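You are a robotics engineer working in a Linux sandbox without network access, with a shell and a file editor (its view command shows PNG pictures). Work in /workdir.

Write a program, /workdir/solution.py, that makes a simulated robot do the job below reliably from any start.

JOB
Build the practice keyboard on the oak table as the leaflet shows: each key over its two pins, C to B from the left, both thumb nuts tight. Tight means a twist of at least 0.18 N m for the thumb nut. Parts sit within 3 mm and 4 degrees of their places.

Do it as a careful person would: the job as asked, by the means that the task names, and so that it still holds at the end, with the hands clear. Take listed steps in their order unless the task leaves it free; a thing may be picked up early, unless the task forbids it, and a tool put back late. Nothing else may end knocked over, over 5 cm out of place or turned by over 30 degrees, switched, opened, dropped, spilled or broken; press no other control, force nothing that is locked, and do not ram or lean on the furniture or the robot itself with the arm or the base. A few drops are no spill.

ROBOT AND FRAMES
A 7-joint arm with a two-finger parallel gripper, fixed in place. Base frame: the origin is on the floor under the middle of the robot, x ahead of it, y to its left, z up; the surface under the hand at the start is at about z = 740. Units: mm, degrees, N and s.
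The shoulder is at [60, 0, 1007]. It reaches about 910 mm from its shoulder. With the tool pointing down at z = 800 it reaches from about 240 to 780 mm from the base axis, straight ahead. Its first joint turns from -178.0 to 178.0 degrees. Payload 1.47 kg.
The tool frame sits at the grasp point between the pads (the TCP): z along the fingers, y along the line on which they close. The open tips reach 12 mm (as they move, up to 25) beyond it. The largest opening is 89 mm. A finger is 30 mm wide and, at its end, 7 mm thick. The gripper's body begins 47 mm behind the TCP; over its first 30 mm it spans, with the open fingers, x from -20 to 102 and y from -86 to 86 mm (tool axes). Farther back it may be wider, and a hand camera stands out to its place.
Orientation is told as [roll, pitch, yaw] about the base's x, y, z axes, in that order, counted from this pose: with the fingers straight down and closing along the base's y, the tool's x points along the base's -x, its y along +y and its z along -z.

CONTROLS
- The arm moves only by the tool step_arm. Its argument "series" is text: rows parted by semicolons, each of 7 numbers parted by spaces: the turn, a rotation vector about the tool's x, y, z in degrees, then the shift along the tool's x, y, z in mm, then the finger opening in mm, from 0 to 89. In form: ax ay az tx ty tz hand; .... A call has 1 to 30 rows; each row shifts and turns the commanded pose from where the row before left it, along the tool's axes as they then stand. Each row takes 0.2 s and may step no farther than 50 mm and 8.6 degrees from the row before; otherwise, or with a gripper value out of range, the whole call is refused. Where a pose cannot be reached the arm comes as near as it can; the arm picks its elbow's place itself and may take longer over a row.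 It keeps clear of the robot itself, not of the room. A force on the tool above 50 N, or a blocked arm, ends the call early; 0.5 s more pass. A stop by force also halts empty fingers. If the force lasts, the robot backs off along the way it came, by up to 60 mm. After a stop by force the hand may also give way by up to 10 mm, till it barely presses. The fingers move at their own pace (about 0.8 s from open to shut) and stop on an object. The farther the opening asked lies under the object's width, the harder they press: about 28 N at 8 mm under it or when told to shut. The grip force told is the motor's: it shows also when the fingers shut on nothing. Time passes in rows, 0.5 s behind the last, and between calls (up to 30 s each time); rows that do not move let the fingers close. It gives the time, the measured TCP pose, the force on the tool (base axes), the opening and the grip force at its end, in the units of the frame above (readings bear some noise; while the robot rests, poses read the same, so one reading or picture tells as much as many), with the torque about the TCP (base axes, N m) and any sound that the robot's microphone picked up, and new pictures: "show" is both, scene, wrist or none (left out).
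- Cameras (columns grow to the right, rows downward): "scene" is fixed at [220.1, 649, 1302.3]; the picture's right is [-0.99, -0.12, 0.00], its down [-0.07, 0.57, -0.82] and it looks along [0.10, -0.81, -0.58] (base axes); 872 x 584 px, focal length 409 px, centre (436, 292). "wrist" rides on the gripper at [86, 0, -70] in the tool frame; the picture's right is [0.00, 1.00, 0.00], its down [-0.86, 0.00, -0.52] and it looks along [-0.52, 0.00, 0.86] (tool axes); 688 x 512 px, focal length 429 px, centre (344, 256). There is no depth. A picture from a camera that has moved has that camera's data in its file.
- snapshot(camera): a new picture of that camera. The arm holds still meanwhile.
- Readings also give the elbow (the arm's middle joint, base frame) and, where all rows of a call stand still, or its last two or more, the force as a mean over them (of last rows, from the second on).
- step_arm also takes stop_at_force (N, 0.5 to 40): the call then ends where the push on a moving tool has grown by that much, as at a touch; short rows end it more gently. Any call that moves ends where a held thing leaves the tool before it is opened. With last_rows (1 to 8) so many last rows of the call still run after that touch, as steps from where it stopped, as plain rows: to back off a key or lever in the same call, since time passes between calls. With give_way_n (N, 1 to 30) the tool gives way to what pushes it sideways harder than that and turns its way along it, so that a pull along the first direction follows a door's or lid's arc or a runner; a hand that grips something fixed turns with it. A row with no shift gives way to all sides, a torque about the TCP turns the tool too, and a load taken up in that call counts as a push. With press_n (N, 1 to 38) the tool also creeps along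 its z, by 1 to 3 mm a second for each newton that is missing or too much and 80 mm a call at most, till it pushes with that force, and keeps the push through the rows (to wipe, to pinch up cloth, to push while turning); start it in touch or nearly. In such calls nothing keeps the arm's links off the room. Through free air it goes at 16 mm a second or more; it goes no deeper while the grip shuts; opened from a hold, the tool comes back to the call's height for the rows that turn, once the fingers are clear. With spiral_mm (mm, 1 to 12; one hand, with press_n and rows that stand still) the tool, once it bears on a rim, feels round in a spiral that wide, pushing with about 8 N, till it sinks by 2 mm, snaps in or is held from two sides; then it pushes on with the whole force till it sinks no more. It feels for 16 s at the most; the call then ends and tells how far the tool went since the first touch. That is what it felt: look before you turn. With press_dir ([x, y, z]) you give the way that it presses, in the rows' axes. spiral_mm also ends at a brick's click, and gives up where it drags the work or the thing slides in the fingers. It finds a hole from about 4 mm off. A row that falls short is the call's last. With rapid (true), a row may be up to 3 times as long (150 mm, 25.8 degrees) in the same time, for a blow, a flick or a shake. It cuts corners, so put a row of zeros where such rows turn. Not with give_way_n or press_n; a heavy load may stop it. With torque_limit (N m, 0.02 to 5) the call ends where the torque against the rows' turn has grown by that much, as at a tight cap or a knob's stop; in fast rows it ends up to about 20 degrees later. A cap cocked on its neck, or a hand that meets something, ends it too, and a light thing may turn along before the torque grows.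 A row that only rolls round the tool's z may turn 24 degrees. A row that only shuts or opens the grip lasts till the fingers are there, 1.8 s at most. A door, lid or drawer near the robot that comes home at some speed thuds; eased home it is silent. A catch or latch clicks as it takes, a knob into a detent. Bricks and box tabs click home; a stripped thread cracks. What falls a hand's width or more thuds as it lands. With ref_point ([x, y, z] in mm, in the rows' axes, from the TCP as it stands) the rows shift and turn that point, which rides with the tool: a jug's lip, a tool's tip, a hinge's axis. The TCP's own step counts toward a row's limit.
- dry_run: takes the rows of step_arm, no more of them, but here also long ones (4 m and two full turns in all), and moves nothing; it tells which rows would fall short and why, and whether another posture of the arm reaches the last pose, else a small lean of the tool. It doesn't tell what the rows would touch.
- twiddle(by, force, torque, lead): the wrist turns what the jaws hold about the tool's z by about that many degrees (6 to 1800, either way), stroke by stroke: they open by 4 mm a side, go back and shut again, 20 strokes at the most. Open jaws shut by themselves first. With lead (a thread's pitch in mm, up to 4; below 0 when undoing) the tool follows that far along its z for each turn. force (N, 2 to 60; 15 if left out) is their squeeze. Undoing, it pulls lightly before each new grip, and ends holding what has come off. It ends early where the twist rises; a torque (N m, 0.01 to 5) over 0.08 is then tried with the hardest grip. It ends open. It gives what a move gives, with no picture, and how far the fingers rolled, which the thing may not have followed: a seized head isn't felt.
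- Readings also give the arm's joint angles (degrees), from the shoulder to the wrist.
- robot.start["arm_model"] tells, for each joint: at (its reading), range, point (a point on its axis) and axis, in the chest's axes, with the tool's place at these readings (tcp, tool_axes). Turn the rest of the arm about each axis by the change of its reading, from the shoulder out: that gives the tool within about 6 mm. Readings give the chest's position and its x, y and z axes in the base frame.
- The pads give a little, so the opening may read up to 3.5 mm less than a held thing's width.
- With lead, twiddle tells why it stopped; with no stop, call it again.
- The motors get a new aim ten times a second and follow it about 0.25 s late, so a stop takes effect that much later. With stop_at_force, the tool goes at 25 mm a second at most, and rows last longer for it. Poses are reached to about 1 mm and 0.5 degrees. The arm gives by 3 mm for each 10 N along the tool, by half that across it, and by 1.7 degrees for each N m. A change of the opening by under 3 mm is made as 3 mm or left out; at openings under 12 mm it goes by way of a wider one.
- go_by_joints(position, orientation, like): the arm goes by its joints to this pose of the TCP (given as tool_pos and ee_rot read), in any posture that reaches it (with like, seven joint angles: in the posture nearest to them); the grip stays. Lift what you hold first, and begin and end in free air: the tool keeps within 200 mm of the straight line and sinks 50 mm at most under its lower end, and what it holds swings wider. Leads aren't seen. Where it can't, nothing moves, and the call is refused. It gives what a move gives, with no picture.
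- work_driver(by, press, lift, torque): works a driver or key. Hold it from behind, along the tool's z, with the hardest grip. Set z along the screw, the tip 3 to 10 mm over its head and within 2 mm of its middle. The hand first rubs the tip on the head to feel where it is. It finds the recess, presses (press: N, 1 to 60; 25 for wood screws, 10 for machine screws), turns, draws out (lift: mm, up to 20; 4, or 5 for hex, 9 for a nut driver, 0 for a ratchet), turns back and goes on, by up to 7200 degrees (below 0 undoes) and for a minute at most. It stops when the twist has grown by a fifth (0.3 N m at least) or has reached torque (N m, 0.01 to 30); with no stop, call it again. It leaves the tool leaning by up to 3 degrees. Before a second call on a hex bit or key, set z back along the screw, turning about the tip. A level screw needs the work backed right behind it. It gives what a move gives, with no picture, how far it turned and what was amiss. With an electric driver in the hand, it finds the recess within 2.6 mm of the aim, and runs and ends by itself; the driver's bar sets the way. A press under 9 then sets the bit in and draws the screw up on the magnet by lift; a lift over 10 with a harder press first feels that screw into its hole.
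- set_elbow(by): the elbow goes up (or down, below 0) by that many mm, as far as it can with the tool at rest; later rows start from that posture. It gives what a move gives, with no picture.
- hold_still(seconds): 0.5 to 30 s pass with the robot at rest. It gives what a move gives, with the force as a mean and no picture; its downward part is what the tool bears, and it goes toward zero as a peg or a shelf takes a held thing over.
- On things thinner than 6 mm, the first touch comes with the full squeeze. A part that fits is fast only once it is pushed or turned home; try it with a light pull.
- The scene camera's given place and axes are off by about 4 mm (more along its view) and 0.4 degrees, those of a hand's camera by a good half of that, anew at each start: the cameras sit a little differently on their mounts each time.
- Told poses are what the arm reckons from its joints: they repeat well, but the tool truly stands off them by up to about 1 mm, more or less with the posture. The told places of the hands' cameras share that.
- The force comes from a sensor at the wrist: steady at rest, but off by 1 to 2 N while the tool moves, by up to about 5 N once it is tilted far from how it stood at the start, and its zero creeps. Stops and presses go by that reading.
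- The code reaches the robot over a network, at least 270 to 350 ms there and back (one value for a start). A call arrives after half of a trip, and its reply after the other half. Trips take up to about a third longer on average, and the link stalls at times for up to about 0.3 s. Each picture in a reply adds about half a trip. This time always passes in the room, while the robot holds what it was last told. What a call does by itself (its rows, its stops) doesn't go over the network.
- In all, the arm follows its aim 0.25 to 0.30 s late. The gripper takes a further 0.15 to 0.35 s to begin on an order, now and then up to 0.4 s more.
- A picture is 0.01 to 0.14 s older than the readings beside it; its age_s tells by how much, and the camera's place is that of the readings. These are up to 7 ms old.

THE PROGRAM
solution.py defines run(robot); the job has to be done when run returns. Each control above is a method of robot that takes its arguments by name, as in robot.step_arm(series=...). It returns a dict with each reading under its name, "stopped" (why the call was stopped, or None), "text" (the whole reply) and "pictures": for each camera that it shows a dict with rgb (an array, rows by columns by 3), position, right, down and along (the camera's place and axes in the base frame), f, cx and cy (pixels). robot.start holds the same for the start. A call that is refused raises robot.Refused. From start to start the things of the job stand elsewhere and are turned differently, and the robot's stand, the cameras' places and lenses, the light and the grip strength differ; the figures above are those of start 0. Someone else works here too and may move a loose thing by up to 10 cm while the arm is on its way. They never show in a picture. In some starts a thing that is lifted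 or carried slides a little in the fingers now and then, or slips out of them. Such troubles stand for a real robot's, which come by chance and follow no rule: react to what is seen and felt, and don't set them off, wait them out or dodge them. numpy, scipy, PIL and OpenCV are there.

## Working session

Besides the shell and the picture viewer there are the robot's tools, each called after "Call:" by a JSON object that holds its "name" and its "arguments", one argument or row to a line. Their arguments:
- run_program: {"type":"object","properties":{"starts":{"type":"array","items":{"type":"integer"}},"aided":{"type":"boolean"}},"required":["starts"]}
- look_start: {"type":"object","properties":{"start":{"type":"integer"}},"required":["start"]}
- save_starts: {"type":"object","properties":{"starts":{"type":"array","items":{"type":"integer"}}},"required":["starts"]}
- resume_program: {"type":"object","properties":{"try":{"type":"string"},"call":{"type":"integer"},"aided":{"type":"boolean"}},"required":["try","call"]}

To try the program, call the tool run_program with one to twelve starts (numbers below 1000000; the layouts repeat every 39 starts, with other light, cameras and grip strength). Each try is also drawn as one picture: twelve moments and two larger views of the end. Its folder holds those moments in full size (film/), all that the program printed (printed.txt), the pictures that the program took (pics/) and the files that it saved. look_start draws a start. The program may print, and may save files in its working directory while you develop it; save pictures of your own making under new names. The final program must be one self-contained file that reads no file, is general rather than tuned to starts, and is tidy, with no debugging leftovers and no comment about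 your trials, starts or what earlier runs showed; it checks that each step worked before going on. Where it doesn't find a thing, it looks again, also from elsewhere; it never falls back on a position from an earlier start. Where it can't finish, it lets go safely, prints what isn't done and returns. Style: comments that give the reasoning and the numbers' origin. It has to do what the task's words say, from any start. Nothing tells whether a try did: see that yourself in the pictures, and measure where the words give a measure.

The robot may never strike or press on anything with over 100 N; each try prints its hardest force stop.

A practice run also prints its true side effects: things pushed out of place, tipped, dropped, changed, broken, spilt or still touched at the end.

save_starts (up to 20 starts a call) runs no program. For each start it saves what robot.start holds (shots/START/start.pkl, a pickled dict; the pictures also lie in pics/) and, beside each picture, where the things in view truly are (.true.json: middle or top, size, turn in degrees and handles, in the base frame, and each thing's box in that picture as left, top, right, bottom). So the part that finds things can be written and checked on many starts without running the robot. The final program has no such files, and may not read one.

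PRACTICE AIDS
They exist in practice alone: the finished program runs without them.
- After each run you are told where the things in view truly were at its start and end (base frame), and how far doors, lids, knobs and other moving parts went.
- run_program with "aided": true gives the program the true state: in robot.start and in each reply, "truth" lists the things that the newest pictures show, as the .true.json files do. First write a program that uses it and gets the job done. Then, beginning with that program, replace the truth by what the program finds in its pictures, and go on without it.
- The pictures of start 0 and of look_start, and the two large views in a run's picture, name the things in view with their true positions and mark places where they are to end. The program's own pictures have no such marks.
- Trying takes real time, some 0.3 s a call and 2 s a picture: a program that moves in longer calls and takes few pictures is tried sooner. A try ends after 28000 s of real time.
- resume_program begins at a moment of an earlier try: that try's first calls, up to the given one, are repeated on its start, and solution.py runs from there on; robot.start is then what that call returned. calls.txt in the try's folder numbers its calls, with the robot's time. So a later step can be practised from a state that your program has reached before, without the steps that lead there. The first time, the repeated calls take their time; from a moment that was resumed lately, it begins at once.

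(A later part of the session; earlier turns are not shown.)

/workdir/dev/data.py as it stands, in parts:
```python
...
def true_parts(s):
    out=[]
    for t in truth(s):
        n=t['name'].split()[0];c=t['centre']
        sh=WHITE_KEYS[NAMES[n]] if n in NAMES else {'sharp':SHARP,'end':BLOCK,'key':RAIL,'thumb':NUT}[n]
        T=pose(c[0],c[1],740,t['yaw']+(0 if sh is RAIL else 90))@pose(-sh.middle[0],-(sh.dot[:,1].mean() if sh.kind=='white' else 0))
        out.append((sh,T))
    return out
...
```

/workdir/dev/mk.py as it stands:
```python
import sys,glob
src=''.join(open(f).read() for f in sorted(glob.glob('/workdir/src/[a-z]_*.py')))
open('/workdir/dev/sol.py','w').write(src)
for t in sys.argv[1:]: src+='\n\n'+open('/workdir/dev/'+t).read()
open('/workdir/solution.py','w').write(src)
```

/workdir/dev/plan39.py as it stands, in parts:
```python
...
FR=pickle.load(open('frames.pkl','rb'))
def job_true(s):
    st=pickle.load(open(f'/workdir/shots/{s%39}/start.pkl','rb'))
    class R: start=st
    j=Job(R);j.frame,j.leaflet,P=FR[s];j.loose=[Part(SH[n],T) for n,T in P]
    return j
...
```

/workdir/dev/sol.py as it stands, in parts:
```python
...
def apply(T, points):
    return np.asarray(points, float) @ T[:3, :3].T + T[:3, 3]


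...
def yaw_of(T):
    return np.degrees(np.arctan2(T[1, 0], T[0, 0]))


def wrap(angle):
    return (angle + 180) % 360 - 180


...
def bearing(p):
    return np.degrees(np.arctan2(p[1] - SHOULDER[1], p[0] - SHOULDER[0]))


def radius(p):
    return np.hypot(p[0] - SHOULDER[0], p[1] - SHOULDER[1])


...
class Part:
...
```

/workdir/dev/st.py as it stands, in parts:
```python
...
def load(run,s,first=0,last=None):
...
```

```bash
cd /workdir/dev; ls; cat trace.py; cat st.py jb.py res.py sm.py plan39.py; ls /workdir; ls /workdir/tries 2>/dev/null | tail -20
```

```text
_res.py
ba.py
ba_frame.py
ba_key.py
ba_pins.py
col.py
cr.py
cstat.py
data.py
dtest.py
e1.py
e2.py
e3.py
e4.py
e5.py
e6.py
e7.py
e8.py
e9.py
ed.py
f1.py
far.py
far2.py
frameP.pkl
frames.pkl
frames.py
geo.py
ins.py
jb.py
lib0.py
m2.py
mk.py
montage.py
ortho.py
plan39.py
plot.py
res.py
seat.py
sm.py
sm.sh
sol.py
st.py
stats.py
t1.py
tr.sh
trace.py
v1.py
x1.py
x2.py
x3.py
x4.py
x5.py
x6.py
import sys as _sys, pickle as _pickle, time as _time
_log=open('trace.txt','w',buffering=1);_views=[];_J=[]
def _p(*a): print(*a,file=_log)
def _who():
    f=_sys._getframe(2);n=[]
    while f:
        if f.f_code.co_name[0] not in '_<' and 'solution' in f.f_code.co_filename and f.f_code.co_name not in('run','through','note','order','line','arrive','swing'): n.append(f.f_code.co_name)
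        f=f.f_back
    return '<'.join(n[:3])
def _rel(T):
    F=_J[0].frame if _J and _J[0].frame is not None else np.eye(4)
    T=inv(F)@T;return '(%.2f %.2f %.2f | %.2f %.2f %.2f)'%(*T[:3,3],*Rotation.from_matrix(T[:3,:3] if T[2,2]>-.5 else T[:3,:3]*[1,-1,-1]).as_euler('ZYX',degrees=True))
class _Robot:
    def __init__(s,r): s.r=r;s.start=r.start;s.Refused=r.Refused;s.n=globals().get('_N0',0)
    def __getattr__(s,k):
        def call(**kw):
            s.n+=1
            try: o=getattr(s.r,k)(**kw)
            except s.Refused as e: _p('#%d'%s.n,k,_who(),'REFUSED',e);raise
            if 'tool_pos' in o:
                T=pose(*o['tool_pos'],*o['ee_rot'][::-1]);T[:3,:3]=T[:3,:3]@LEVEL
                extra=[l for l in o['text'].split('\n') if l.split(':')[0] not in('t','tool_pos','ee_rot','wrist_force','moment','width','grasp_force','joint angles','elbow','chest position','chest axes','mean force') and 'joints allow' not in l]
                extra=[l[:110] for l in extra]
                _p('#%d t%.0f'%(s.n,o['t']),k if k!='step_arm' else '',_who(),_rel(T),'F',*o['wrist_force'],'M',*o['moment'],'w',o['width'],o['grasp_force'],'q',*[int(x) for x in o['joint angles']],*extra)
            else: _p('#%d'%s.n,k,_who(),'view',len(_views))
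            return o
        return call
_look=Job.look
def _look2(self):
    v=_look(self);v.fits=[];v.index=len(_views);_views.append((v.told,self.arm.width,_sys._getframe(1).f_code.co_name,v.fits));return v
Job.look=_look2
_fit=fit
def fit(shape,T,views,*a,**k):
    R,t=_fit(shape,T,views,*a,**k);w=_who()
    if 'find_' not in w and 'update' not in w:
        _p('   fit',shape.name,w,_rel(R),'moved',(inv(T)@R)[:3,3].round(2),turn_of(inv(T)@R).round(2),t.astype(int).tolist())
        for v in views: getattr(v,'fits',[]).append((shape.name,R))
    if k.get('calibrate'): c=views[0].camera.correction;_p('   mount',c[:3,3].round(2),turn_of(c).round(3))
    return R,t
_ti=Trouble.__init__
def _ti2(s,*a): _p('   !! TROUBLE',*a,_who());_ti(s,*a)
Trouble.__init__=_ti2
_ji=Job.__init__
def _ji2(s,r): _J.append(s);_ji(s,r)
Job.__init__=_ji2
_fp=find_parts
def find_parts(views,*a,**k):
    P=_fp(views,*a,**k);_p('   parts',len(P),*['%s(%.0f,%.0f,%.0f)%.2f'%(p.shape.name[:3],*p.middle[:2],yaw_of(p.pose),p.score) for p in P]);return P
_ff=find_fallen
def find_fallen(views,wanted,*a):
    P=_ff(views,wanted,*a);_p('   fallen',[x.name for x in wanted],'views',[v.index for v in views],*['%s q%d %s %.2f %s'%(p.shape.name,p.shape.quarters,_rel(p.pose),p.score,'flat' if p.flat else 'RAISED') for p in P]);return P
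_states={}
def _state(j):
    P=lambda p:(p.shape.name,p.pose.tolist(),p.shape.quarters)
    return dict(cam={k:v.tolist() for k,v in j.camera.__dict__.items()},frame=j.frame.tolist(),leaflet=j.leaflet.tolist(),loose=[P(p) for p in j.loose],spots=[T.tolist() for T in j.spots],held=P(j.held) if j.held else None,todo=[[p.name for p in st] for st in j.todo],opening=j.arm.opening,aim=j.arm.aim.tolist())
_in=Job.install
def _in2(s,place,*a):
    _p('==',place.name,'at call',s.robot.n);_states[s.robot.n]=_state(s);return _in(s,place,*a)
Job.install=_in2
def _save():
    _pickle.dump(_states,open('jobs.pkl','wb'))
    j=_J[0];_pickle.dump(dict(views=_views,cam=j.camera.__dict__,frame=j.frame,leaflet=j.leaflet,loose=[(p.shape.name,p.pose) for p in j.loose]),open('state.pkl','wb'))
    import resource;_p('cpu %.0f'%_time.process_time(),'mem',resource.getrusage(0).ru_maxrss//1024)
_run=run
def run(robot):
    try: _run(_Robot(robot))
    finally: _save()
def _mark(s,label=''):
    _p('==',label,'at call',s.robot.n);_states[s.robot.n]=_state(s)
import pickle,glob,numpy as np,cv2
from data import *
from montage import montage
SH={s.name:s for s in [*WHITE_KEYS.values(),SHARP,BLOCK,RAIL,NUT,FRAME]}
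def load(run,s,first=0,last=None):
    d=f'/workdir/runs/{run:03d}_start{s}';S=pickle.load(open(d+'/state.pkl','rb'))
    cam=Camera.__new__(Camera);cam.gain=np.ones(3,np.float32);cam.__dict__.update(S['cam'])
    P=sorted(glob.glob(d+'/pics/*wrist.png'),key=lambda f:int(f.split('/')[-1].split('_')[0]));P=[pic(f) for f in P[len(P)-len(S['views']):][first:last]]
    V=[]
    for p,(told,op,label,fits) in zip(P,S['views'][first:last]):
        v=View(p,op,cam);v.label=label;v.fits=fits;V.append(v)
    return S,V
from st import *
def job_at(run,s,call=None):
    J=pickle.load(open(f'/workdir/runs/{run:03d}_start{s}/jobs.pkl','rb'))
    S=J[call if call is not None else min(J)]
    st=pickle.load(open(f'/workdir/shots/{s%39}/start.pkl','rb'))
    class R: start=st
    j=Job(R);P=lambda p:Part(rolled(SH[p[0]],p[2] if p[2:] else 0),np.array(p[1]))
    j.frame,j.leaflet=np.array(S['frame']),np.array(S['leaflet']);j.loose=[P(p) for p in S['loose']];j.spots=[np.array(T) for T in S['spots']]
    j.camera.__dict__.update({k:np.array(v) for k,v in S['cam'].items()})
    j.todo=[[p for p in st if p.name in sum(S['todo'],[])] for st in STEPS];j.built=[Part(p.shape,j.frame@p.pose) for p in sum(STEPS,[]) if p.name not in sum(S['todo'],[])]
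    return j
def calls(run,s): return sorted(pickle.load(open(f'/workdir/runs/{run:03d}_start{s}/jobs.pkl','rb')))
# usage: res.py RUN START CALL [tails]  -> solution.py that resumes from the job state saved at that call
import sys,pickle,subprocess,numpy as np
run,s,call=map(int,sys.argv[1:4])
S=pickle.load(open(f'/workdir/runs/{run:03d}_start{s}/jobs.pkl','rb'))[call]
st=pickle.load(open(f'/workdir/shots/{s%39}/start.pkl','rb'))
A={k:st[k] for k in('arm_model','chest axes','chest position')}
open('/workdir/dev/_res.py','w').write(f'''
_N0={call};_S={S!r};_A={A!r}
def _resume_init(s,robot):
    robot.start={{**robot.start,**_A}}
    SH={{x.name:x for x in [*WHITE_KEYS.values(),SHARP,BLOCK,RAIL,NUT]}}
    P=lambda p:Part(rolled(SH[p[0]],p[2] if p[2:] else 0),np.array(p[1]))
    real=Camera.__init__;Camera.__init__=lambda c,*a:c.__dict__.update({{'gain':np.ones(3,np.float32),**{{k:np.array(v,np.float32 if k=='gain' else float) for k,v in _S['cam'].items()}}}})
    robot.start['pictures']={{'wrist':None}};_real_init(s,robot)
    s.frame,s.leaflet=np.array(_S['frame']),np.array(_S['leaflet']);s.loose=[P(p) for p in _S['loose']]
    s.spots=[np.array(T) for T in _S['spots']];s.held=_S['held'] and P(_S['held'])
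    s.todo=[[p for p in st if p.name in sum(_S['todo'],[])] for st in STEPS];s.arm.opening=_S['opening']
    s.built=[Part(p.shape,s.frame@p.pose) for p in sum(STEPS,[]) if p.name not in sum(_S['todo'],[])]
_real_init=Job.__init__;Job.__init__=_resume_init;Job.survey=lambda s:None
''')
subprocess.run(['python','/workdir/dev/mk.py','_res.py',*sys.argv[4:],'trace.py'])
import re,sys,glob
run=int(sys.argv[1])
for f in sorted(glob.glob(f'/workdir/runs/{run:03d}_start{sys.argv[2] if sys.argv[2:] else "*"}/trace.txt')):
    out=[];p='';last=None;L=open(f).read().split('\n')
    def add(x):
        global last
        if p!=last: out.append(f'| {p}:');last=p
        out.append(x)
    for l in L:
        if l.startswith('=='): p=re.sub(r' key| end block| thumb','',l[3:].split(' at call')[0]).replace(' sharp','#')
        elif 'found no way' in l: continue
        elif 'TROUBLE' in l:
            m=l.split('TROUBLE ')[1].strip();m=re.sub(r'stopped in row \d+: |; the commanded.*measured one|order<|arrive<|<install|<build|<fetch|the ','',m);add('!'+m[:60]+'!')
        elif l.startswith('   parts'): add('p'+l.split()[1])
        elif l.startswith('   fallen'): add('F['+','.join(a[:5]+b+c[0] for a,b,c in re.findall(r'(\w+ ?\w*) (q\d) \(.*?\) \S+ (\w+)',l))+']')
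        elif 'DROP' in l or 'ROLL' in l: add(l.strip())
        elif ' spiral<' in l or '<spiral' in l: add('s')
        elif 'stopped' in l and 'feel<lower' in l and 'nut' not in p and 'key rail'!=p and p not in('left','right'): add('x')
        elif 'stopped' in l and 'force on the tool changed' not in l and 'twiddle' not in l and 'left the tool' not in l: add(l.split()[0]+l[l.index('stopped'):][:70])
    print(f.split('/')[-2],*out,L[-2][:18])
from jb import *
import time,sys
FR=pickle.load(open('frames.pkl','rb'))
def job_true(s):
    st=pickle.load(open(f'/workdir/shots/{s%39}/start.pkl','rb'))
    class R: start=st
    j=Job(R);j.frame,j.leaflet,P=FR[s];j.loose=[Part(SH[n],T) for n,T in P]
    return j
if __name__=='__main__':
  for s in (map(int,sys.argv[1:]) if sys.argv[1:] else sorted(FR)):
    j=job_true(s);out=[];t=time.time()
    for step in j.todo:
        while step:
            pl=min(step,key=lambda p:j.distance(p.shape));step.remove(pl)
            c=j.at_hand(pl.shape)
            if c: p=c[0]
            else:
                ps=[p for p in j.loose if p.shape is pl.shape]
                if not ps: continue
                p=min(ps,key=lambda p:radius(p.middle));plan=j.plan_shift(p)
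                if plan is None: out.append(f'{pl.name} FAIL')
                else:
                    g,P,l=plan;out.append(f'{pl.name}: {"drag" if l else "carry"} x{g.tool[0,3]:.0f} lean{np.degrees(np.arcsin(abs(g.tool[0,2]))):.0f} side{g.side} d{np.linalg.norm((P-p.pose)[:2,3]):.0f} turn{wrap(yaw_of(P)-yaw_of(p.pose)):.0f};')
            j.loose.remove(p)
            if p.shape.kind in('white','sharp','block'): j.spots.append(p.pose@pose(p.shape.middle[0]))
    if out: print(s,*out,'%.0fs'%(time.time()-t))
dev
pics
runs
shots
solution.py
src
src_roll_backup
start0
view
```

```bash
cd /workdir/dev; ls ../runs/036_start26 ../runs/036_start13 ../runs/036_start45; cut -c1-220 ../runs/036_start13/trace.txt | tail -40; echo; grep -n "==\|TROUBLE\|parts\|fallen" ../runs/036_start26/trace.txt | cut -c1-250 | head -40; cat data.py; cat far2.py | head -40
```

```text
../runs/036_start13:
calls.txt
film
film.png
jobs.pkl
pics
printed.txt
solution.py
state.pkl
trace.txt

../runs/036_start26:
calls.txt
film
film.png
pics
printed.txt
solution.py
trace.txt

../runs/036_start45:
calls.txt
film
film.png
pics
printed.txt
solution.py
trace.txt
#19 t34 go_by_joints travel<overlook<look_round (-198.30 -42.05 266.50 | 11.75 -21.90 0.20) F -0.1 0.3 -0.1 M -0.04 -0.01 -0.01 w 88.7 0.0 q 56 -46 0 155 0 48 0
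#20 snapshot look<overlook<look_round view 8
#21 t36 go_by_joints travel<overlook<look_round (-206.58 -209.82 266.50 | -17.15 -21.90 0.00) F 0.0 0.2 0.1 M -0.04 0.02 -0.02 w 88.7 0.0 q 27 -46 0 155 0 48 0
#22 snapshot look<overlook<look_round view 9
#23 t38 go_by_joints travel<overlook<look_round (-295.27 -353.77 266.30 | -46.35 -22.10 0.20) F 0.5 0.1 0.1 M -0.03 0.07 -0.02 w 88.7 0.3 q -1 -46 0 155 0 48 0
#24 snapshot look<overlook<look_round view 10
#25 t42 go_by_joints travel<calibrate<survey (-29.95 -19.29 180.30 | -99.75 0.10 -0.20) F -0.2 -0.1 -0.2 M 0.02 -0.02 0.0 w 88.7 0.0 q 54 9 1 113 0 57 110
#26 snapshot look<calibrate<survey view 11
#27 t48 go_by_joints travel<calibrate<survey (-30.34 20.38 180.30 | 100.25 0.10 0.20) F -0.3 0.4 -0.1 M -0.06 -0.04 -0.01 w 88.7 0.1 q 55 11 4 110 -1 58 -84
#28 snapshot look<calibrate<survey view 12
#29 t52 go_by_joints travel<calibrate<survey (0.41 44.91 119.90 | -0.05 0.00 0.00) F -0.4 0.1 -0.2 M -0.02 -0.06 0.0 w 88.7 0.1 q 61 22 0 106 0 51 16
#30 snapshot look<calibrate<survey view 13
#31 t53 go_by_joints travel<calibrate<survey (-0.24 -44.18 120.20 | 0.15 -0.10 0.20) F -0.3 0.3 -0.2 M -0.05 -0.03 0.02 w 88.7 0.0 q 54 18 -2 111 1 49 6
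#32 snapshot look<calibrate<survey view 14
   fit frame calibrate<survey (0.74 1.49 -0.76 | -0.13 0.00 -0.00) moved [ 0.74  1.49 -0.76] [-0.    0.   -0.13] [[828, 826], [355, 353], [570, 504]]
   mount [-0.77 -0.93  6.95] [ 0.069 -0.166  0.189]
   fit frame calibrate<survey (0.75 1.38 -0.70 | -0.13 0.00 0.00) moved [ 0.01 -0.11  0.06] [ 0. -0.  0.] [[191, 189], [82, 82], [196, 180]]
   parts 16 A k(208,700,132)0.98 G k(58,546,134)0.95 sha(485,236,-44)0.90 B k(90,610,137)0.89 sha(427,164,-47)0.88 end(551,281,-47)0.87 sha(518,252,-43)0.87 sha(453,195,-40)0.84 E k(38,501,135)0.83 C k(139,616,138)0.83 s
   fallen ['D key'] views [0, 1, 2, 3, 4, 5, 6, 7, 8, 9, 10]
#33 t86 go_by_joints travel<overlook<look_round (208.23 -350.90 320.10 | -17.62 -47.40 -0.20) F 0.4 0.3 0.3 M -0.05 0.06 -0.02 w 88.7 0.1 q 27 30 0 81 0 19 0
#34 snapshot look<overlook<look_round view 15
#35 t89 go_by_joints travel<overlook<look_round (233.90 19.82 320.60 | 9.68 -47.90 0.10) F 0.1 0.4 0.3 M -0.08 0.03 -0.02 w 88.7 0.0 q 54 30 0 82 0 19 0
#36 snapshot look<overlook<look_round view 16
#37 t91 go_by_joints travel<overlook<look_round (81.36 362.62 321.10 | 38.08 -47.80 -0.20) F -0.4 0.0 0.5 M -0.04 -0.04 -0.02 w 88.7 0.1 q 81 30 1 82 -1 19 1
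#38 snapshot look<overlook<look_round view 17
#39 go_by_joints travel<overlook<look_round REFUSED it found no way there; nothing moved
   !! TROUBLE it found no way there; nothing moved travel<overlook<look_round
#40 t96  travel<overlook<look_round (-213.41 596.64 319.80 | 65.68 -48.10 0.40) F -0.2 0.3 -0.2 M -0.02 -0.02 -0.01 w 88.7 0.1 q 104 31 7 82 -8 18 5
#41 snapshot look<overlook<look_round view 18
#42 go_by_joints travel<overlook<look_round REFUSED it found no way there; nothing moved
   !! TROUBLE it found no way there; nothing moved travel<overlook<look_round
#43 t105  travel<overlook<look_round (-363.43 484.90 339.00 | 76.08 -39.60 -2.80) F -0.3 0.1 -0.4 M 0.01 -0.01 -0.02 w 88.7 0.0 q 47 6 74 113 -18 26 13
#44 t113  travel<overlook<look_round (-467.08 324.93 290.00 | 82.18 -30.80 -0.30) F -0.2 0.2 -0.2 M -0.02 -0.02 0.0 w 88.7 0.1 q 17 55 125 139 -64 59 44
#45 t114  travel<overlook<look_round (-467.08 325.21 288.70 | 82.18 -30.70 -0.30) F -0.2 0.3 -0.2 M -0.04 -0.01 0.0 w 88.7 0.0 q 17 55 125 139 -64 59 44
#46 snapshot look<overlook<look_round view 19
   !! TROUBLE there is no free way for the hand travel<overlook<look_round
#47 t117  grip<let_go<withdraw (-467.08 325.21 288.80 | 82.18 -30.80 -0.30) F -0.3 0.5 -0.2 M -0.06 -0.03 0.0 w 88.7 0.1 q 17 55 125 139 -64 59 44
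#48 t118  rise<let_go<withdraw (-467.08 325.21 288.80 | 82.18 -30.80 -0.30) F -0.3 0.0 -0.2 M 0.0 -0.03 -0.03 w 88.7 0.1 q 17 55 125 139 -64 59 44
#49 t120  move<withdraw (-467.37 325.49 369.00 | 82.18 -30.80 -0.20) F -0.2 0.1 -0.5 M 0.0 -0.02 -0.02 w 88.7 0.2 q 27 61 132 128 -63 77 44
cpu 33.736651935

20:   !! TROUBLE it found no way there; nothing moved travel<overlook<look_round
34:   parts 17 E k(313,391,78)0.96 D k(711,478,-93)0.94 B k(434,393,92)0.93 key(326,123,92)0.92 F k(537,400,90)0.91 C k(482,388,95)0.91 sha(402,-120,-100)0.88 end(625,-136,-92)0.87 sha(334,-158,-99)0.87 sha(452,-118,-91)0.87 sha(498,-117,-86)0.83 A k
35:== C key at call 29
61:== E key at call 51
87:== F key at call 73
113:== G key at call 95
139:== A key at call 117
165:== B key at call 139
191:== D key at call 161
193:   !! TROUBLE there is no free way for the hand travel<take<shift
205:   parts 10 sha(499,-117,-86)0.87 sha(335,-159,-99)0.84 sha(402,-120,-100)0.82 key(326,123,-88)0.81 sha(452,-118,-91)0.80 sha(283,-55,-87)0.80 end(548,-166,-88)0.76 end(625,-137,-92)0.75 thu(423,-263,0)1.00 thu(359,-302,0)0.92
206:== D key at call 173
208:   !! TROUBLE there is no free way for the hand travel<take<shift
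220:   parts 8 sha(402,-120,-100)0.87 sha(498,-117,-86)0.84 sha(452,-118,-91)0.82 sha(335,-158,-99)0.78 key(326,123,-88)0.73 sha(283,-55,-87)0.65 thu(423,-263,0)1.00 thu(359,-302,0)0.96
236:   !! TROUBLE it found no way there; nothing moved travel<overlook<look_round
240:   !! TROUBLE it found no way there; nothing moved travel<overlook<look_round
243:   parts 10 end(548,-166,-88)0.99 sha(334,-159,-99)0.89 sha(402,-120,-100)0.89 sha(498,-118,-86)0.87 end(625,-136,-92)0.87 key(326,123,-88)0.84 sha(452,-118,-91)0.82 sha(283,-55,-87)0.71 thu(359,-302,0)1.00 thu(423,-263,0)1.00
244:== D key at call 205
246:   !! TROUBLE there is no free way for the hand travel<take<shift
251:   !! TROUBLE it found no way there; nothing moved travel<overlook<look_at
256:   !! TROUBLE it found no way there; nothing moved travel<overlook<look_at
262:   !! TROUBLE it found no way there; nothing moved travel<overlook<look_at
267:   !! TROUBLE it found no way there; nothing moved travel<overlook<look_at
272:   parts 7 sha(452,-118,-91)0.99 sha(499,-117,-87)0.97 sha(335,-159,-99)0.95 sha(283,-56,-87)0.87 sha(402,-120,-100)0.82 thu(359,-302,-0)1.00 thu(422,-263,-0)1.00
290:   !! TROUBLE it found no way there; nothing moved travel<overlook<look_round
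293:   parts 11 D k(711,478,-93)0.94 key(326,123,-89)0.88 sha(335,-158,-99)0.87 sha(452,-118,-91)0.87 sha(402,-120,-100)0.83 end(625,-136,-92)0.81 sha(499,-117,-86)0.79 end(548,-166,-88)0.78 sha(283,-55,-87)0.73 thu(359,-302,0)1.00 thu(423,-263,-0)1.
294:== D key at call 246
296:   !! TROUBLE there is no free way for the hand travel<take<shift
301:   !! TROUBLE it found no way there; nothing moved travel<overlook<look_at
308:   !! TROUBLE it found no way there; nothing moved travel<overlook<look_at
312:   !! TROUBLE it found no way there; nothing moved travel<overlook<look_at
315:   parts 8 sha(498,-118,-87)0.97 sha(402,-120,-100)0.96 sha(452,-118,-91)0.96 sha(335,-158,-98)0.88 end(548,-166,-88)0.81 sha(283,-56,-87)0.76 thu(359,-302,0)1.00 thu(422,-263,-0)1.00
334:   parts 10 key(326,123,-88)0.99 D k(711,478,-93)0.90 end(548,-166,-89)0.90 sha(335,-158,-99)0.87 sha(452,-117,-91)0.86 sha(402,-120,-100)0.82 end(625,-136,-92)0.82 sha(498,-117,-86)0.76 thu(423,-263,0)1.00 thu(359,-302,0)0.96
335:== D key at call 280
337:   !! TROUBLE there is no free way for the hand travel<take<shift
348:   !! TROUBLE it found no way there; nothing moved travel<overlook<look_at
351:   parts 9 sha(499,-117,-87)0.94 sha(335,-158,-99)0.93 end(548,-166,-89)0.93 sha(452,-118,-91)0.90 sha(402,-120,-100)0.79 sha(283,-55,-87)0.77 end(625,-136,-92)0.68 thu(359,-302,0)1.00 thu(423,-263,0)1.00
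367:   !! TROUBLE it found no way there; nothing moved travel<overlook<look_round
371:   !! TROUBLE it found no way there; nothing moved travel<overlook<look_round
374:   parts 10 end(548,-166,-88)0.99 sha(334,-158,-99)0.93 sha(402,-120,-100)0.92 sha(498,-117,-86)0.88 end(625,-136,-92)0.85 key(326,123,-89)0.84 sha(452,-118,-91)0.81 sha(283,-55,-87)0.70 thu(359,-302,0)1.00 thu(422,-263,-0)1.00
import glob,json,pickle,cv2,numpy as np
def pic(f):
    d=json.load(open(f[:-4]+'.json'));d={k:np.array(v) if isinstance(v,list) else v for k,v in d.items()};d['rgb']=cv2.imread(f)[...,::-1].copy();return d
def pics(run,s): return [pic(f) for f in sorted(glob.glob(f'/workdir/runs/{run:03d}_start{s}/pics/*wrist.png'))[1:]]
def truth(s):
    out=[]
    for f in glob.glob(f'/workdir/shots/{s%39}/pics/*.true.json'):
        for t in json.load(open(f))['things']:
            if not any(t['centre']==o['centre'] for o in out): out.append(t)
    return out
S7=[1,3,6,9,12,14,17,19,24,30,33,36]
from sol import *
def cam_for(s):
    st=pickle.load(open(f'/workdir/shots/{s%39}/start.pkl','rb'))
    class R: start=st
    return Camera(st['pictures']['wrist'],Arm(R).at)
def views(run,s,opening=89):
    c=cam_for(s);return [View(p,opening,c) for p in pics(run,s)]
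NAMES={'red':'C','orange':'D','yellow':'E','green':'F','blue':'G','purple':'A','pink':'B'}
def true_parts(s):
    out=[]
    for t in truth(s):
        n=t['name'].split()[0];c=t['centre']
        sh=WHITE_KEYS[NAMES[n]] if n in NAMES else {'sharp':SHARP,'end':BLOCK,'key':RAIL,'thumb':NUT}[n]
        T=pose(c[0],c[1],740,t['yaw']+(0 if sh is RAIL else 90))@pose(-sh.middle[0],-(sh.dot[:,1].mean() if sh.kind=='white' else 0))
        out.append((sh,T))
    return out
def draw(v,items,sc=1,mask=True):
    im=cv2.resize(v.image[...,::-1].astype(np.uint8),None,fx=sc,fy=sc,interpolation=cv2.INTER_CUBIC)
    if mask: cv2.drawContours(im,cv2.findContours(cv2.resize(v.clear,None,fx=sc,fy=sc,interpolation=0),1,2)[0],-1,(0,255,0),1)
    for sh,T in items:
        p=outline(sh,T,v)[0]
        for a in v.project(apply(T,p)): cv2.circle(im,tuple(np.round((a*sc-.5)*16).astype(int)),16,(255,0,255),-1,cv2.LINE_AA,4)
    return im
from data import *
import sys
st=pickle.load(open('/workdir/shots/0/start.pkl','rb'))
class R: start=st
arm=Arm(R)
def grips(sh):
    if sh.kind=='white': y=sh.dot[:,1].mean();return [(-138,y,22.5),(-80,0,12.4),(92,0,12.4)]
    return [(sh.front+10,0,sh.width),(sh.back-10,0,sh.width)]
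def gp(x,y,w,turn,lean,side):
    T=hand_pose(0,0,0,turn,lean,side);o=w+10;tip=tip_length(o)
    low=apply(T,box(-15,15,-o/2-7,o/2+7,tip,tip))[:,2].min();c=apply(T,[0,0,tip-4])
    return pose(x-c[0],y-c[1],2-low)@T
for s in range(39):
    for sh,P in true_parts(s):
        ok=False
        for x in HOLDS[sh.kind].places:
            for turn in {'rail':(0,180),'nut':(0,90,180,270)}.get(sh.kind,(0,)):
                T=P@pose(yaw=turn)@hand_pose(x,0,33,0)
                ok|=abs(arc_of(T)[3])<168 and arm.joints(T) is not None and arm.joints(raised(T,96)) is not None
        if ok: continue
        res=[]
        for g in grips(sh):
            b=None
            for side in range(0,41,5):
                for lean in (0,15,30,45,55):
                    for turn in (0,180):
                        for sg in (1,-1):
                            T=P@gp(*g,turn,lean,sg*side)
                            if b is None and arm.joints(T) is not None: b=(side,lean)
                if b: break
            p=apply(P,[g[0],g[1],0]);res.append(f'x{g[0]:.0f}:r{radius(p):.0f},psi{abs(wrap(2*(bearing(p)-yaw_of(P))))/2:.0f},{b}' if b else '')
        m=apply(P,sh.middle);print(s,sh.name,m[:2].round(),'rel%.0f'%wrap(yaw_of(P)-bearing(m)),*res)
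```

```bash
cd /workdir/dev; python mk.py trace.py; timeout 560 python plan39.py; python - <<'E'
from plan39 import *
for s in sorted(FR):
    j=job_true(s)
    far=sorted([(max(radius(p) for p in P.spine),P.shape.name,bearing(P.middle)) for P in j.loose],reverse=True)[:2]
    bs=[bearing(p) for P in j.loose for p in P.spine]
    print(s,'frame r%.0f b%.0f'%(radius(j.frame[:2,3]),bearing(j.frame[:2,3])),'parts b %.0f..%.0f'%(min(bs),max(bs)),'rmin %.0f'%min(radius(p) for P in j.loose for p in P.spine),*['%s r%.0f b%.0f'%(n,r,b) for r,n,b in far])
E
```

```text
1 D key: drag x-3 lean15 side0 d75 turn10; 1s
6 D key: drag x37 lean0 side30 d259 turn-8; right end block: drag x-10 lean0 side0 d83 turn0; 2s
7 D key: drag x-17 lean0 side-5 d88 turn-8; right end block: drag x-10 lean0 side5 d118 turn-1; 1s
9 D key: drag x48 lean30 side5 d137 turn6; right end block: drag x-10 lean0 side0 d68 turn-3; 1s
12 D key: carry x19 lean0 side0 d153 turn59; 1s
14 D key: drag x-23 lean15 side25 d263 turn-43; right end block: drag x-10 lean0 side-5 d124 turn12; 1s
17 A key: drag x-35 lean0 side-10 d121 turn-1; D key: drag x-35 lean0 side-30 d192 turn-5; left end block: drag x-10 lean0 side0 d50 turn6; right end block: drag x-48 lean0 side10 d125 turn4; 2s
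33 D key: drag x61 lean15 side15 d133 turn21; right end block: carry x74 lean30 side0 d225 turn-103; right thumb nut FAIL 3s
36 A key: drag x-9 lean30 side0 d88 turn6; D key: drag x-41 lean15 side-15 d151 turn-1; right end block: drag x-10 lean0 side10 d106 turn26; 1s
1 frame r477 b15 parts b -49..65 rmin 259 D key r825 b35 A key r770 b39
3 frame r417 b10 parts b -46..68 rmin 212 D key r708 b35 A key r664 b36
4 frame r466 b9 parts b -50..62 rmin 254 D key r749 b33 A key r708 b35
5 frame r462 b-4 parts b -55..55 rmin 267 end block r714 b-26 D key r692 b24
6 frame r529 b46 parts b -2..97 rmin 345 D key r894 b70 A key r769 b71
7 frame r530 b41 parts b -6..93 rmin 319 end block r778 b21 D key r772 b67
9 frame r531 b41 parts b -6..95 rmin 309 D key r897 b71 A key r751 b68
11 frame r541 b57 parts b 2..106 rmin 329 A key r777 b78 F key r755 b82
12 frame r462 b-4 parts b -60..54 rmin 252 D key r861 b26 end block r828 b-26
14 frame r530 b46 parts b -1..93 rmin 325 D key r879 b67 end block r764 b21
17 frame r628 b46 parts b 2..91 rmin 427 D key r881 b67 A key r816 b68
19 frame r413 b-4 parts b -57..56 rmin 212 end block r667 b-31 D key r652 b26
24 frame r468 b9 parts b -55..60 rmin 246 D key r739 b26 A key r706 b31
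30 frame r462 b3 parts b -56..56 rmin 263 end block r789 b-20 D key r743 b27
33 frame r580 b41 parts b -8..87 rmin 381 end block r971 b26 D key r914 b70
36 frame r583 b52 parts b 10..96 rmin 363 D key r857 b69 A key r841 b73
```

```bash
cd /workdir/dev; python - <<'E'
from data import *
for s in range(39):
    P=[Part(*p) for p in true_parts(s)]
    far=sorted([(max(radius(p) for p in Q.spine),radius(apply(Q.pose,[-131,0,0])),Q.shape.name,bearing(Q.middle),wrap(yaw_of(Q.pose)-bearing(Q.middle))) for Q in P],reverse=True)[:2]
    bs=[bearing(p) for Q in P for p in Q.spine]
    print(s,len(P),'b %.0f..%.0f'%(min(bs),max(bs)),'rmin %.0f'%min(radius(p) for Q in P for p in Q.spine),*['| %s r%.0f head%.0f b%.0f rel%.0f'%(n,r,h,b,y) for r,h,n,b,y in far])
E
python -c "
import json;d=json.load(open('/workdir/shots/13/pics/'+sorted(__import__('os').listdir('/workdir/shots/13/pics'))[2]));print(str(d)[:1500])"; ls /workdir/shots/13/pics
```

```text
0 16 b -62..51 rmin 244 | D key r783 head777 b20 rel-122 | end block r748 head751 b-33 rel125
1 16 b -50..65 rmin 260 | D key r823 head671 b35 rel47 | A key r770 head635 b39 rel53
2 16 b -3..94 rmin 333 | A key r761 head643 b72 rel58 | end block r747 head749 b21 rel109
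3 16 b -56..68 rmin 212 | D key r708 head592 b35 rel59 | A key r663 head532 b36 rel54
4 16 b -50..62 rmin 255 | D key r748 head632 b33 rel59 | A key r708 head584 b35 rel56
5 16 b -55..55 rmin 267 | end block r714 head669 b-26 rel-79 | D key r692 head591 b24 rel63
6 16 b -2..97 rmin 346 | D key r894 head890 b70 rel-107 | A key r770 head621 b72 rel48
7 16 b -6..93 rmin 318 | end block r777 head688 b21 rel-68 | D key r773 head711 b67 rel74
8 16 b -5..96 rmin 320 | D key r771 head662 b71 rel61 | A key r719 head620 b71 rel64
9 16 b -6..95 rmin 309 | D key r895 head889 b71 rel-125 | A key r750 head651 b68 rel64
10 16 b -2..96 rmin 313 | D key r757 head662 b70 rel65 | end block r734 head648 b22 rel-68
11 16 b 2..106 rmin 329 | D key r976 head966 b75 rel-179 | A key r777 head655 b78 rel57
12 16 b -60..54 rmin 252 | D key r861 head851 b26 rel-175 | end block r828 head832 b-26 rel-149
13 16 b 8..100 rmin 321 | D key r968 head958 b71 rel174 | A key r789 head657 b78 rel54
14 16 b -1..93 rmin 323 | D key r877 head798 b67 rel-69 | end block r764 head766 b21 rel102
15 16 b -4..100 rmin 325 | D key r973 head964 b72 rel-160 | A key r771 head638 b74 rel54
16 16 b -55..63 rmin 244 | D key r744 head622 b31 rel57 | A key r698 head584 b33 rel60
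17 16 b 6..91 rmin 427 | D key r882 head810 b68 rel71 | A key r816 head730 b68 rel68
18 16 b 0..90 rmin 372 | D key r861 head752 b69 rel61 | end block r782 head709 b22 rel-72
19 16 b -60..56 rmin 212 | end block r667 head560 b-31 rel-63 | D key r652 head548 b26 rel62
20 16 b -60..58 rmin 243 | end block r787 head790 b-27 rel127 | D key r679 head588 b22 rel66
21 16 b -56..56 rmin 252 | end block r758 head553 b-21 rel-30 | D key r750 head623 b26 rel55
22 16 b -53..61 rmin 265 | D key r715 head643 b22 rel71 | A key r702 head590 b28 rel60
23 16 b -9..96 rmin 322 | end block r776 head700 b21 rel-71 | D key r775 head695 b70 rel69
24 16 b -55..60 rmin 245 | D key r737 head630 b26 rel62 | A key r704 head597 b31 rel61
25 16 b -50..64 rmin 246 | D key r768 head666 b32 rel63 | A key r724 head588 b36 rel53
26 16 b -46..61 rmin 220 | D key r886 head879 b36 rel-129 | A key r761 head633 b39 rel55
27 16 b 1..92 rmin 381 | end block r803 head700 b26 rel-64 | D key r803 head714 b68 rel67
28 16 b -54..59 rmin 249 | D key r844 head836 b29 rel-145 | A key r688 head591 b29 rel65
29 16 b -47..63 rmin 237 | D key r923 head914 b29 rel160 | A key r745 head595 b35 rel48
30 16 b -56..56 rmin 263 | end block r788 head791 b-20 rel-123 | D key r742 head599 b27 rel50
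31 16 b -64..59 rmin 217 | end block r727 head588 b-33 rel-54 | end block r641 head484 b-40 rel-48
32 16 b -56..51 rmin 247 | end block r729 head594 b-29 rel-55 | D key r719 head625 b24 rel66
33 16 b -8..87 rmin 381 | end block r971 head975 b26 rel-149 | D key r912 head906 b69 rel-123
34 16 b -54..59 rmin 271 | D key r706 head608 b28 rel64 | end block r672 head572 b-24 rel-64
35 16 b -59..50 rmin 256 | end block r896 head680 b-31 rel25 | end block r694 head538 b-39 rel-48
36 16 b 9..95 rmin 361 | D key r856 head767 b68 rel67 | A key r840 head708 b73 rel54
37 16 b -52..71 rmin 198 | D key r748 head619 b37 rel55 | A key r697 head560 b40 rel53
38 16 b -58..54 rmin 267 | D key r721 head606 b26 rel59 | A key r668 head558 b29 rel61
{'time_s': 0.0, 'things': [{'name': 'red dot key', 'centre': [142.0, 619.0, 749.0], 'size': [22.0, 250.0, 18.0], 'yaw': 48.0, 'tilt': 0, 'foot_top_z': [740.0, 758.0], 'box': [531, 388, 679, 470]}, {'name': 'orange dot key', 'centre': [336.0, 805.0, 749.0], 'size': [22.0, 250.0, 18.0], 'yaw': 155.0, 'tilt': 0, 'foot_top_z': [740.0, 758.0], 'box': [520, 497, 540, 584]}, {'name': 'yellow dot key', 'centre': [34.0, 498.0, 749.0], 'size': [22.0, 250.0, 18.0], 'yaw': 45.0, 'tilt': 0, 'foot_top_z': [740.0, 758.0], 'box': [569, 302, 708, 388]}, {'name': 'green dot key', 'centre': [142.0, 688.0, 749.0], 'size': [22.0, 250.0, 18.0], 'yaw': 47.0, 'tilt': 0, 'foot_top_z': [740.0, 758.0], 'box': [544, 427, 696, 517]}, {'name': 'blue dot key', 'centre': [59.0, 547.0, 749.0], 'size': [22.0, 250.0, 18.0], 'yaw': 44.0, 'tilt': 0, 'foot_top_z': [740.0, 758.0], 'box': [565, 331, 707, 418]}, {'name': 'purple dot key', 'centre': [207.0, 698.0, 749.0], 'size': [22.0, 250.0, 18.0], 'yaw': 42.0, 'tilt': 0, 'foot_top_z': [740.0, 758.0], 'box': [511, 439, 656, 545]}, {'name':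 'pink dot key', 'centre': [86.0, 606.0, 749.0], 'size': [22.0, 250.0, 18.0], 'yaw': 47.0, 'tilt': 0, 'foot_top_z': [740.0, 758.0], 'box': [560, 371, 706, 460]}, {'name': 'sharp key', 'centre': [394.0, 128.0, 755.0], 'size': [12.0, 198.0, 30.0], 'yaw': -145.0, 'tilt': 0, 'foot_top_z': [740.0, 770.0], 'box': [353, 171, 434, 239]}, {'name': 'sharp key', 'centre': [427.0, 164.0, 755.0], 'size': [12.0, 198.0, 30.0], 'yaw': -137.0, 'ti
000_scene.json
000_scene.png
000_scene.true.json
000_wrist.json
000_wrist.png
000_wrist.true.json
```

```bash
cd /workdir/dev; python - <<'E'
import glob,re
rows=[]
for f in sorted(glob.glob('/workdir/runs/0[23]*/trace.txt')):
    L=[l for l in open(f).read().split('\n') if l.startswith('#')]
    for i,l in enumerate(L):
        if 'REFUSED it found no way' in l:
            b=[x for x in L[:i] if ' q ' in x][-1:]
            a=[]
            for x in L[i+1:]:
                if ' q ' in x and ' travel<' in x and 'go_by' not in x: a.append(x)
                else: break
            if b and a:
                g=lambda x:' '.join(x.split(' q ')[1].split()[:7])
                rows.append((f.split('/')[-2],l.split()[2][7:24],g(b[0]),g(a[-1])))
print(len(rows))
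seen=set()
for r in rows:
    k=(r[0].split('_')[1],r[2],r[3])
    if k in seen: continue
    seen.add(k);print(*r,sep=' | ')
E
```

```text
110
029_start8 | turn_over | 103 15 13 114 -43 79 -43 | 105 32 12 76 -45 95 -57
029_start8 | turn_over | 107 15 9 114 -42 79 -43 | 107 31 9 78 -44 93 -57
029_start8 | carry_to<turn_ove | 68 1 3 144 77 40 -129 | 71 15 1 113 60 45 74
029_start8 | turn_over | 120 -6 -3 142 -64 48 -61 | 126 -14 -6 145 -60 54 -64
030_start8 | carry_to<lay_asid | 59 34 4 84 50 56 80 | 42 49 27 78 31 46 -93
031_start8 | carry_to<lay_asid | 60 34 3 84 50 56 81 | 41 49 28 78 31 45 -93
031_start8 | carry_to<turn_ove | 54 45 3 80 53 55 -107 | 74 35 -15 83 60 62 77
031_start8 | turn_over | 106 27 3 82 -43 89 -63 | 105 2 8 127 -42 76 -46
032_start8 | overlook<look_rou | 99 30 1 82 -1 19 1 | 131 -28 -14 145 -14 31 10
034_start8 | overlook<look_rou | 99 30 1 82 0 19 0 | 133 -28 -16 144 -16 32 11
034_start8 | overlook<look_rou | 5 -60 0 162 0 55 0 | -15 -60 -6 161 -8 56 7
034_start8 | overlook<look_at | -11 -46 0 155 0 48 0 | -20 -60 -9 161 -12 57 9
034_start8 | overlook<look_rou | 99 30 1 82 -1 18 0 | 133 -28 -16 144 -15 32 11
036_start13 | overlook<look_rou | 96 12 2 97 0 39 0 | 120 -46 -4 156 -5 47 4
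036_start13 | overlook<look_rou | 81 30 1 82 -1 19 1 | 104 31 7 82 -8 18 5
036_start13 | overlook<look_rou | 104 31 7 82 -8 18 5 | 17 55 125 139 -64 59 44
036_start16 | overlook<look_rou | -20 -46 0 155 0 48 0 | -23 -50 -22 154 -25 53 20
036_start20 | overlook<look_rou | -3 -46 0 155 0 48 0 | -22 -46 -8 155 -9 49 8
036_start20 | overlook<look_rou | -22 -46 -8 155 -9 49 8 | -21 -55 -32 153 -37 58 30
036_start20 | overlook<look_at | -33 -1 -1 136 0 45 54 | -22 -51 -23 154 -27 54 22
036_start20 | overlook<look_at | -18 -46 0 156 0 48 0 | -19 -61 -12 161 -16 57 13
036_start20 | take<fetch | -19 -61 -12 161 -16 57 13 | -23 -2 -10 137 0 45 57
036_start21 | overlook<look_rou | 2 -45 0 155 0 48 0 | -17 -46 -8 155 -8 49 6
036_start21 | overlook<look_rou | -17 -46 -8 155 -8 49 6 | -22 -52 -27 154 -31 55 25
036_start21 | overlook<look_at | -27 -41 0 153 0 43 1 | -19 -62 -18 160 -23 60 19
036_start21 | overlook<look_at | -27 -41 0 153 0 43 0 | -20 -62 -18 160 -23 59 19
036_start21 | overlook<look_rou | -9 -59 0 161 0 55 0 | -19 -62 -15 161 -19 58 16
036_start21 | overlook<look_rou | -19 -62 -15 161 -19 58 16 | -21 -72 -32 158 -43 72 36
036_start21 | overlook<look_at | -20 -40 0 153 0 42 0 | -19 -61 -13 161 -16 58 13
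036_start21 | overlook<look_at | -27 -41 0 153 0 43 0 | -20 -62 -18 161 -23 59 19
036_start21 | overlook<look_rou | -9 -59 0 162 0 55 0 | -19 -62 -15 161 -19 59 16
036_start21 | overlook<look_rou | -19 -62 -15 161 -19 59 16 | -21 -72 -31 158 -43 72 37
036_start21 | overlook<look_at | -21 -72 -31 158 -43 72 37 | -24 -82 -37 156 -54 87 48
036_start21 | overlook<look_at | -24 -82 -37 156 -54 87 48 | -6 -69 -42 151 -54 74 44
036_start21 | overlook<look_at | -6 -69 -42 151 -54 74 44 | 1 -73 -32 158 -45 74 39
036_start21 | overlook<look_at | 1 -73 -32 158 -45 74 39 | -10 -78 -35 157 -49 80 43
036_start21 | overlook<look_at | -19 -40 0 153 0 42 0 | -19 -61 -12 161 -17 58 14
036_start21 | overlook<look_at | -27 -41 0 153 0 43 0 | -20 -62 -18 161 -23 60 19
036_start21 | overlook<look_at | -27 -41 0 153 0 43 0 | -20 -62 -17 160 -23 60 19
036_start21 | overlook<look_rou | -9 -59 0 161 0 55 0 | -19 -61 -15 161 -19 58 16
036_start21 | overlook<look_rou | -19 -61 -15 161 -19 58 16 | -21 -72 -31 158 -43 72 37
036_start21 | overlook<look_rou | -9 -60 0 162 0 55 0 | -19 -61 -15 161 -19 58 16
036_start21 | overlook<look_rou | 2 -45 0 155 0 48 0 | -17 -46 -7 155 -8 48 7
036_start21 | overlook<look_rou | -17 -46 -7 155 -8 48 7 | -23 -51 -26 153 -30 54 24
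036_start21 | overlook<look_rou | 2 -45 0 155 0 48 0 | -17 -46 -7 155 -8 48 6
036_start21 | overlook<look_rou | -17 -46 -7 155 -8 48 6 | -23 -51 -27 154 -30 54 23
036_start21 | overlook<look_at | -23 -51 -27 154 -30 54 23 | -22 -76 -34 157 -48 78 41
036_start21 | overlook<look_at | -54 -36 0 151 -1 36 1 | -15 -62 -15 161 -20 58 17
036_start21 | overlook<look_at | -15 -62 -15 161 -20 58 17 | -21 -66 -25 160 -33 65 28
036_start21 | overlook<look_at | -27 -41 0 153 0 43 0 | -19 -62 -18 160 -24 60 20
036_start21 | overlook<look_rou | 2 -46 0 155 0 48 0 | -18 -46 -7 155 -8 49 6
036_start21 | overlook<look_rou | -18 -46 -7 155 -8 49 6 | -22 -52 -27 154 -31 55 25
036_start21 | overlook<look_at | -22 -52 -27 154 -31 55 25 | -23 -75 -33 158 -47 77 41
036_start21 | overlook<look_at | -54 -36 0 152 -1 35 1 | -16 -61 -14 161 -18 58 15
036_start21 | overlook<look_at | -16 -61 -14 161 -18 58 15 | -20 -66 -25 159 -33 65 28
036_start21 | overlook<look_rou | 2 -46 0 155 0 48 0 | -17 -46 -7 155 -8 49 6
036_start21 | overlook<look_rou | -17 -46 -7 155 -8 49 6 | -22 -52 -27 153 -31 55 25
036_start21 | overlook<look_at | -22 -52 -27 153 -31 55 25 | -23 -75 -34 157 -47 77 40
036_start21 | overlook<look_at | -54 -36 0 151 0 35 0 | -17 -61 -14 161 -18 58 16
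036_start21 | overlook<look_at | -17 -61 -14 161 -18 58 16 | -21 -66 -25 160 -33 65 28
036_start21 | overlook<look_at | -27 -41 0 153 0 43 0 | -20 -62 -18 160 -23 60 19
036_start21 | overlook<look_rou | -17 -46 -7 155 -8 48 6 | -22 -52 -27 154 -31 55 25
036_start21 | overlook<look_at | -22 -52 -27 154 -31 55 25 | -22 -76 -34 157 -48 78 41
036_start21 | overlook<look_at | -54 -36 0 151 0 36 0 | -15 -62 -15 161 -20 58 17
036_start21 | overlook<look_at | -15 -62 -15 161 -20 58 17 | -21 -66 -25 159 -33 65 28
036_start21 | overlook<look_rou | -9 -59 0 161 0 56 0 | -19 -62 -15 161 -19 59 16
036_start22 | overlook<look_rou | 2 -46 0 155 0 48 0 | -17 -46 -7 155 -8 49 6
036_start22 | overlook<look_rou | -17 -46 -7 155 -8 49 6 | -23 -51 -26 153 -30 55 23
036_start22 | overlook<look_at | -34 -24 1 162 -19 35 68 | -20 -69 -29 159 -39 69 33
036_start22 | overlook<look_at | -20 -69 -29 159 -39 69 33 | 0 -43 -37 148 -42 42 30
036_start22 | overlook<look_at | 0 -43 -37 148 -42 42 30 | 6 -65 -22 160 -29 62 24
036_start22 | overlook<look_at | 6 -65 -22 160 -29 62 24 | -6 -67 -26 159 -35 66 29
036_start22 | overlook<look_at | -59 28 -1 103 18 89 -161 | -85 -62 18 160 24 60 -20
036_start22 | overlook<look_at | -41 -34 0 151 -1 32 1 | -15 -60 -6 161 -7 56 6
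036_start22 | overlook<look_at | -15 -60 -6 161 -7 56 6 | -19 -62 -17 160 -23 60 19
036_start25 | overlook<look_rou | -20 -46 0 155 0 48 0 | -23 -50 -22 154 -25 53 20
036_start25 | overlook<look_at | -29 -26 0 160 0 46 59 | -20 -65 -22 160 -29 62 24
036_start25 | overlook<look_at | -20 -65 -22 160 -29 62 24 | -3 -49 -22 154 -25 52 19
036_start25 | overlook<look_at | -9 -60 0 162 0 55 0 | -19 -60 -9 161 -10 56 8
036_start25 | overlook<look_at | -6 -33 0 151 0 31 0 | -16 -56 -3 160 -3 53 3
036_start26 | overlook<look_rou | -14 -46 0 155 0 48 0 | -23 -48 -17 154 -19 51 15
036_start26 | overlook<look_rou | 2 -59 0 161 0 55 0 | -18 -60 -6 161 -8 56 7
036_start26 | overlook<look_rou | -18 -60 -6 161 -8 56 7 | -21 -66 -25 159 -33 65 27
036_start26 | overlook<look_at | -21 -66 -25 159 -33 65 27 | -23 -76 -34 157 -47 77 41
036_start26 | overlook<look_at | -23 -76 -34 157 -47 77 41 | -5 -60 -37 152 -45 65 37
036_start26 | overlook<look_at | -5 -60 -37 152 -45 65 37 | 3 -69 -28 159 -37 67 31
036_start26 | overlook<look_at | 3 -69 -28 159 -37 67 31 | -10 -71 -31 158 -42 72 36
036_start26 | overlook<look_rou | -14 -46 0 155 0 48 0 | -23 -48 -16 154 -19 51 15
036_start26 | overlook<look_at | -23 -48 -16 154 -19 51 15 | -21 -70 -30 159 -40 70 34
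036_start26 | overlook<look_at | -42 -36 0 152 -1 36 1 | -14 -60 -7 161 -9 56 7
036_start26 | overlook<look_at | -14 -60 -7 161 -9 56 7 | -20 -63 -17 161 -23 59 19
036_start26 | overlook<look_at | -15 -41 0 153 0 43 0 | -19 -60 -9 161 -12 57 10
036_start26 | overlook<look_rou | 2 -59 0 161 0 56 0 | -18 -60 -6 162 -8 56 7
036_start26 | overlook<look_rou | -18 -60 -6 162 -8 56 7 | -21 -66 -25 159 -33 65 28
036_start45 | overlook<look_rou | 5 -59 0 161 0 55 0 | -15 -60 -6 161 -8 56 7
036_start45 | overlook<look_at | -15 -60 -6 161 -8 56 7 | -20 -62 -18 161 -23 60 19
036_start45 | overlook<look_at | -20 -62 -18 161 -23 60 19 | -5 -48 -15 155 -18 51 14
036_start45 | overlook<look_at | -3 -59 0 162 0 56 0 | -17 -60 -5 161 -6 56 4
036_start45 | overlook<look_at | -11 -46 0 155 0 48 0 | -20 -60 -9 161 -12 57 10
036_start45 | overlook<look_rou | 98 30 1 82 -2 19 1 | 131 -28 -14 145 -13 31 9
036_start45 | overlook<look_rou | 5 -59 0 162 0 56 0 | -15 -60 -6 161 -8 56 6
036_start5 | overlook<look_rou | -3 -46 0 155 0 48 0 | -22 -46 -9 155 -9 49 7
036_start5 | overlook<look_rou | -22 -46 -9 155 -9 49 7 | -23 -54 -30 153 -36 58 29
```

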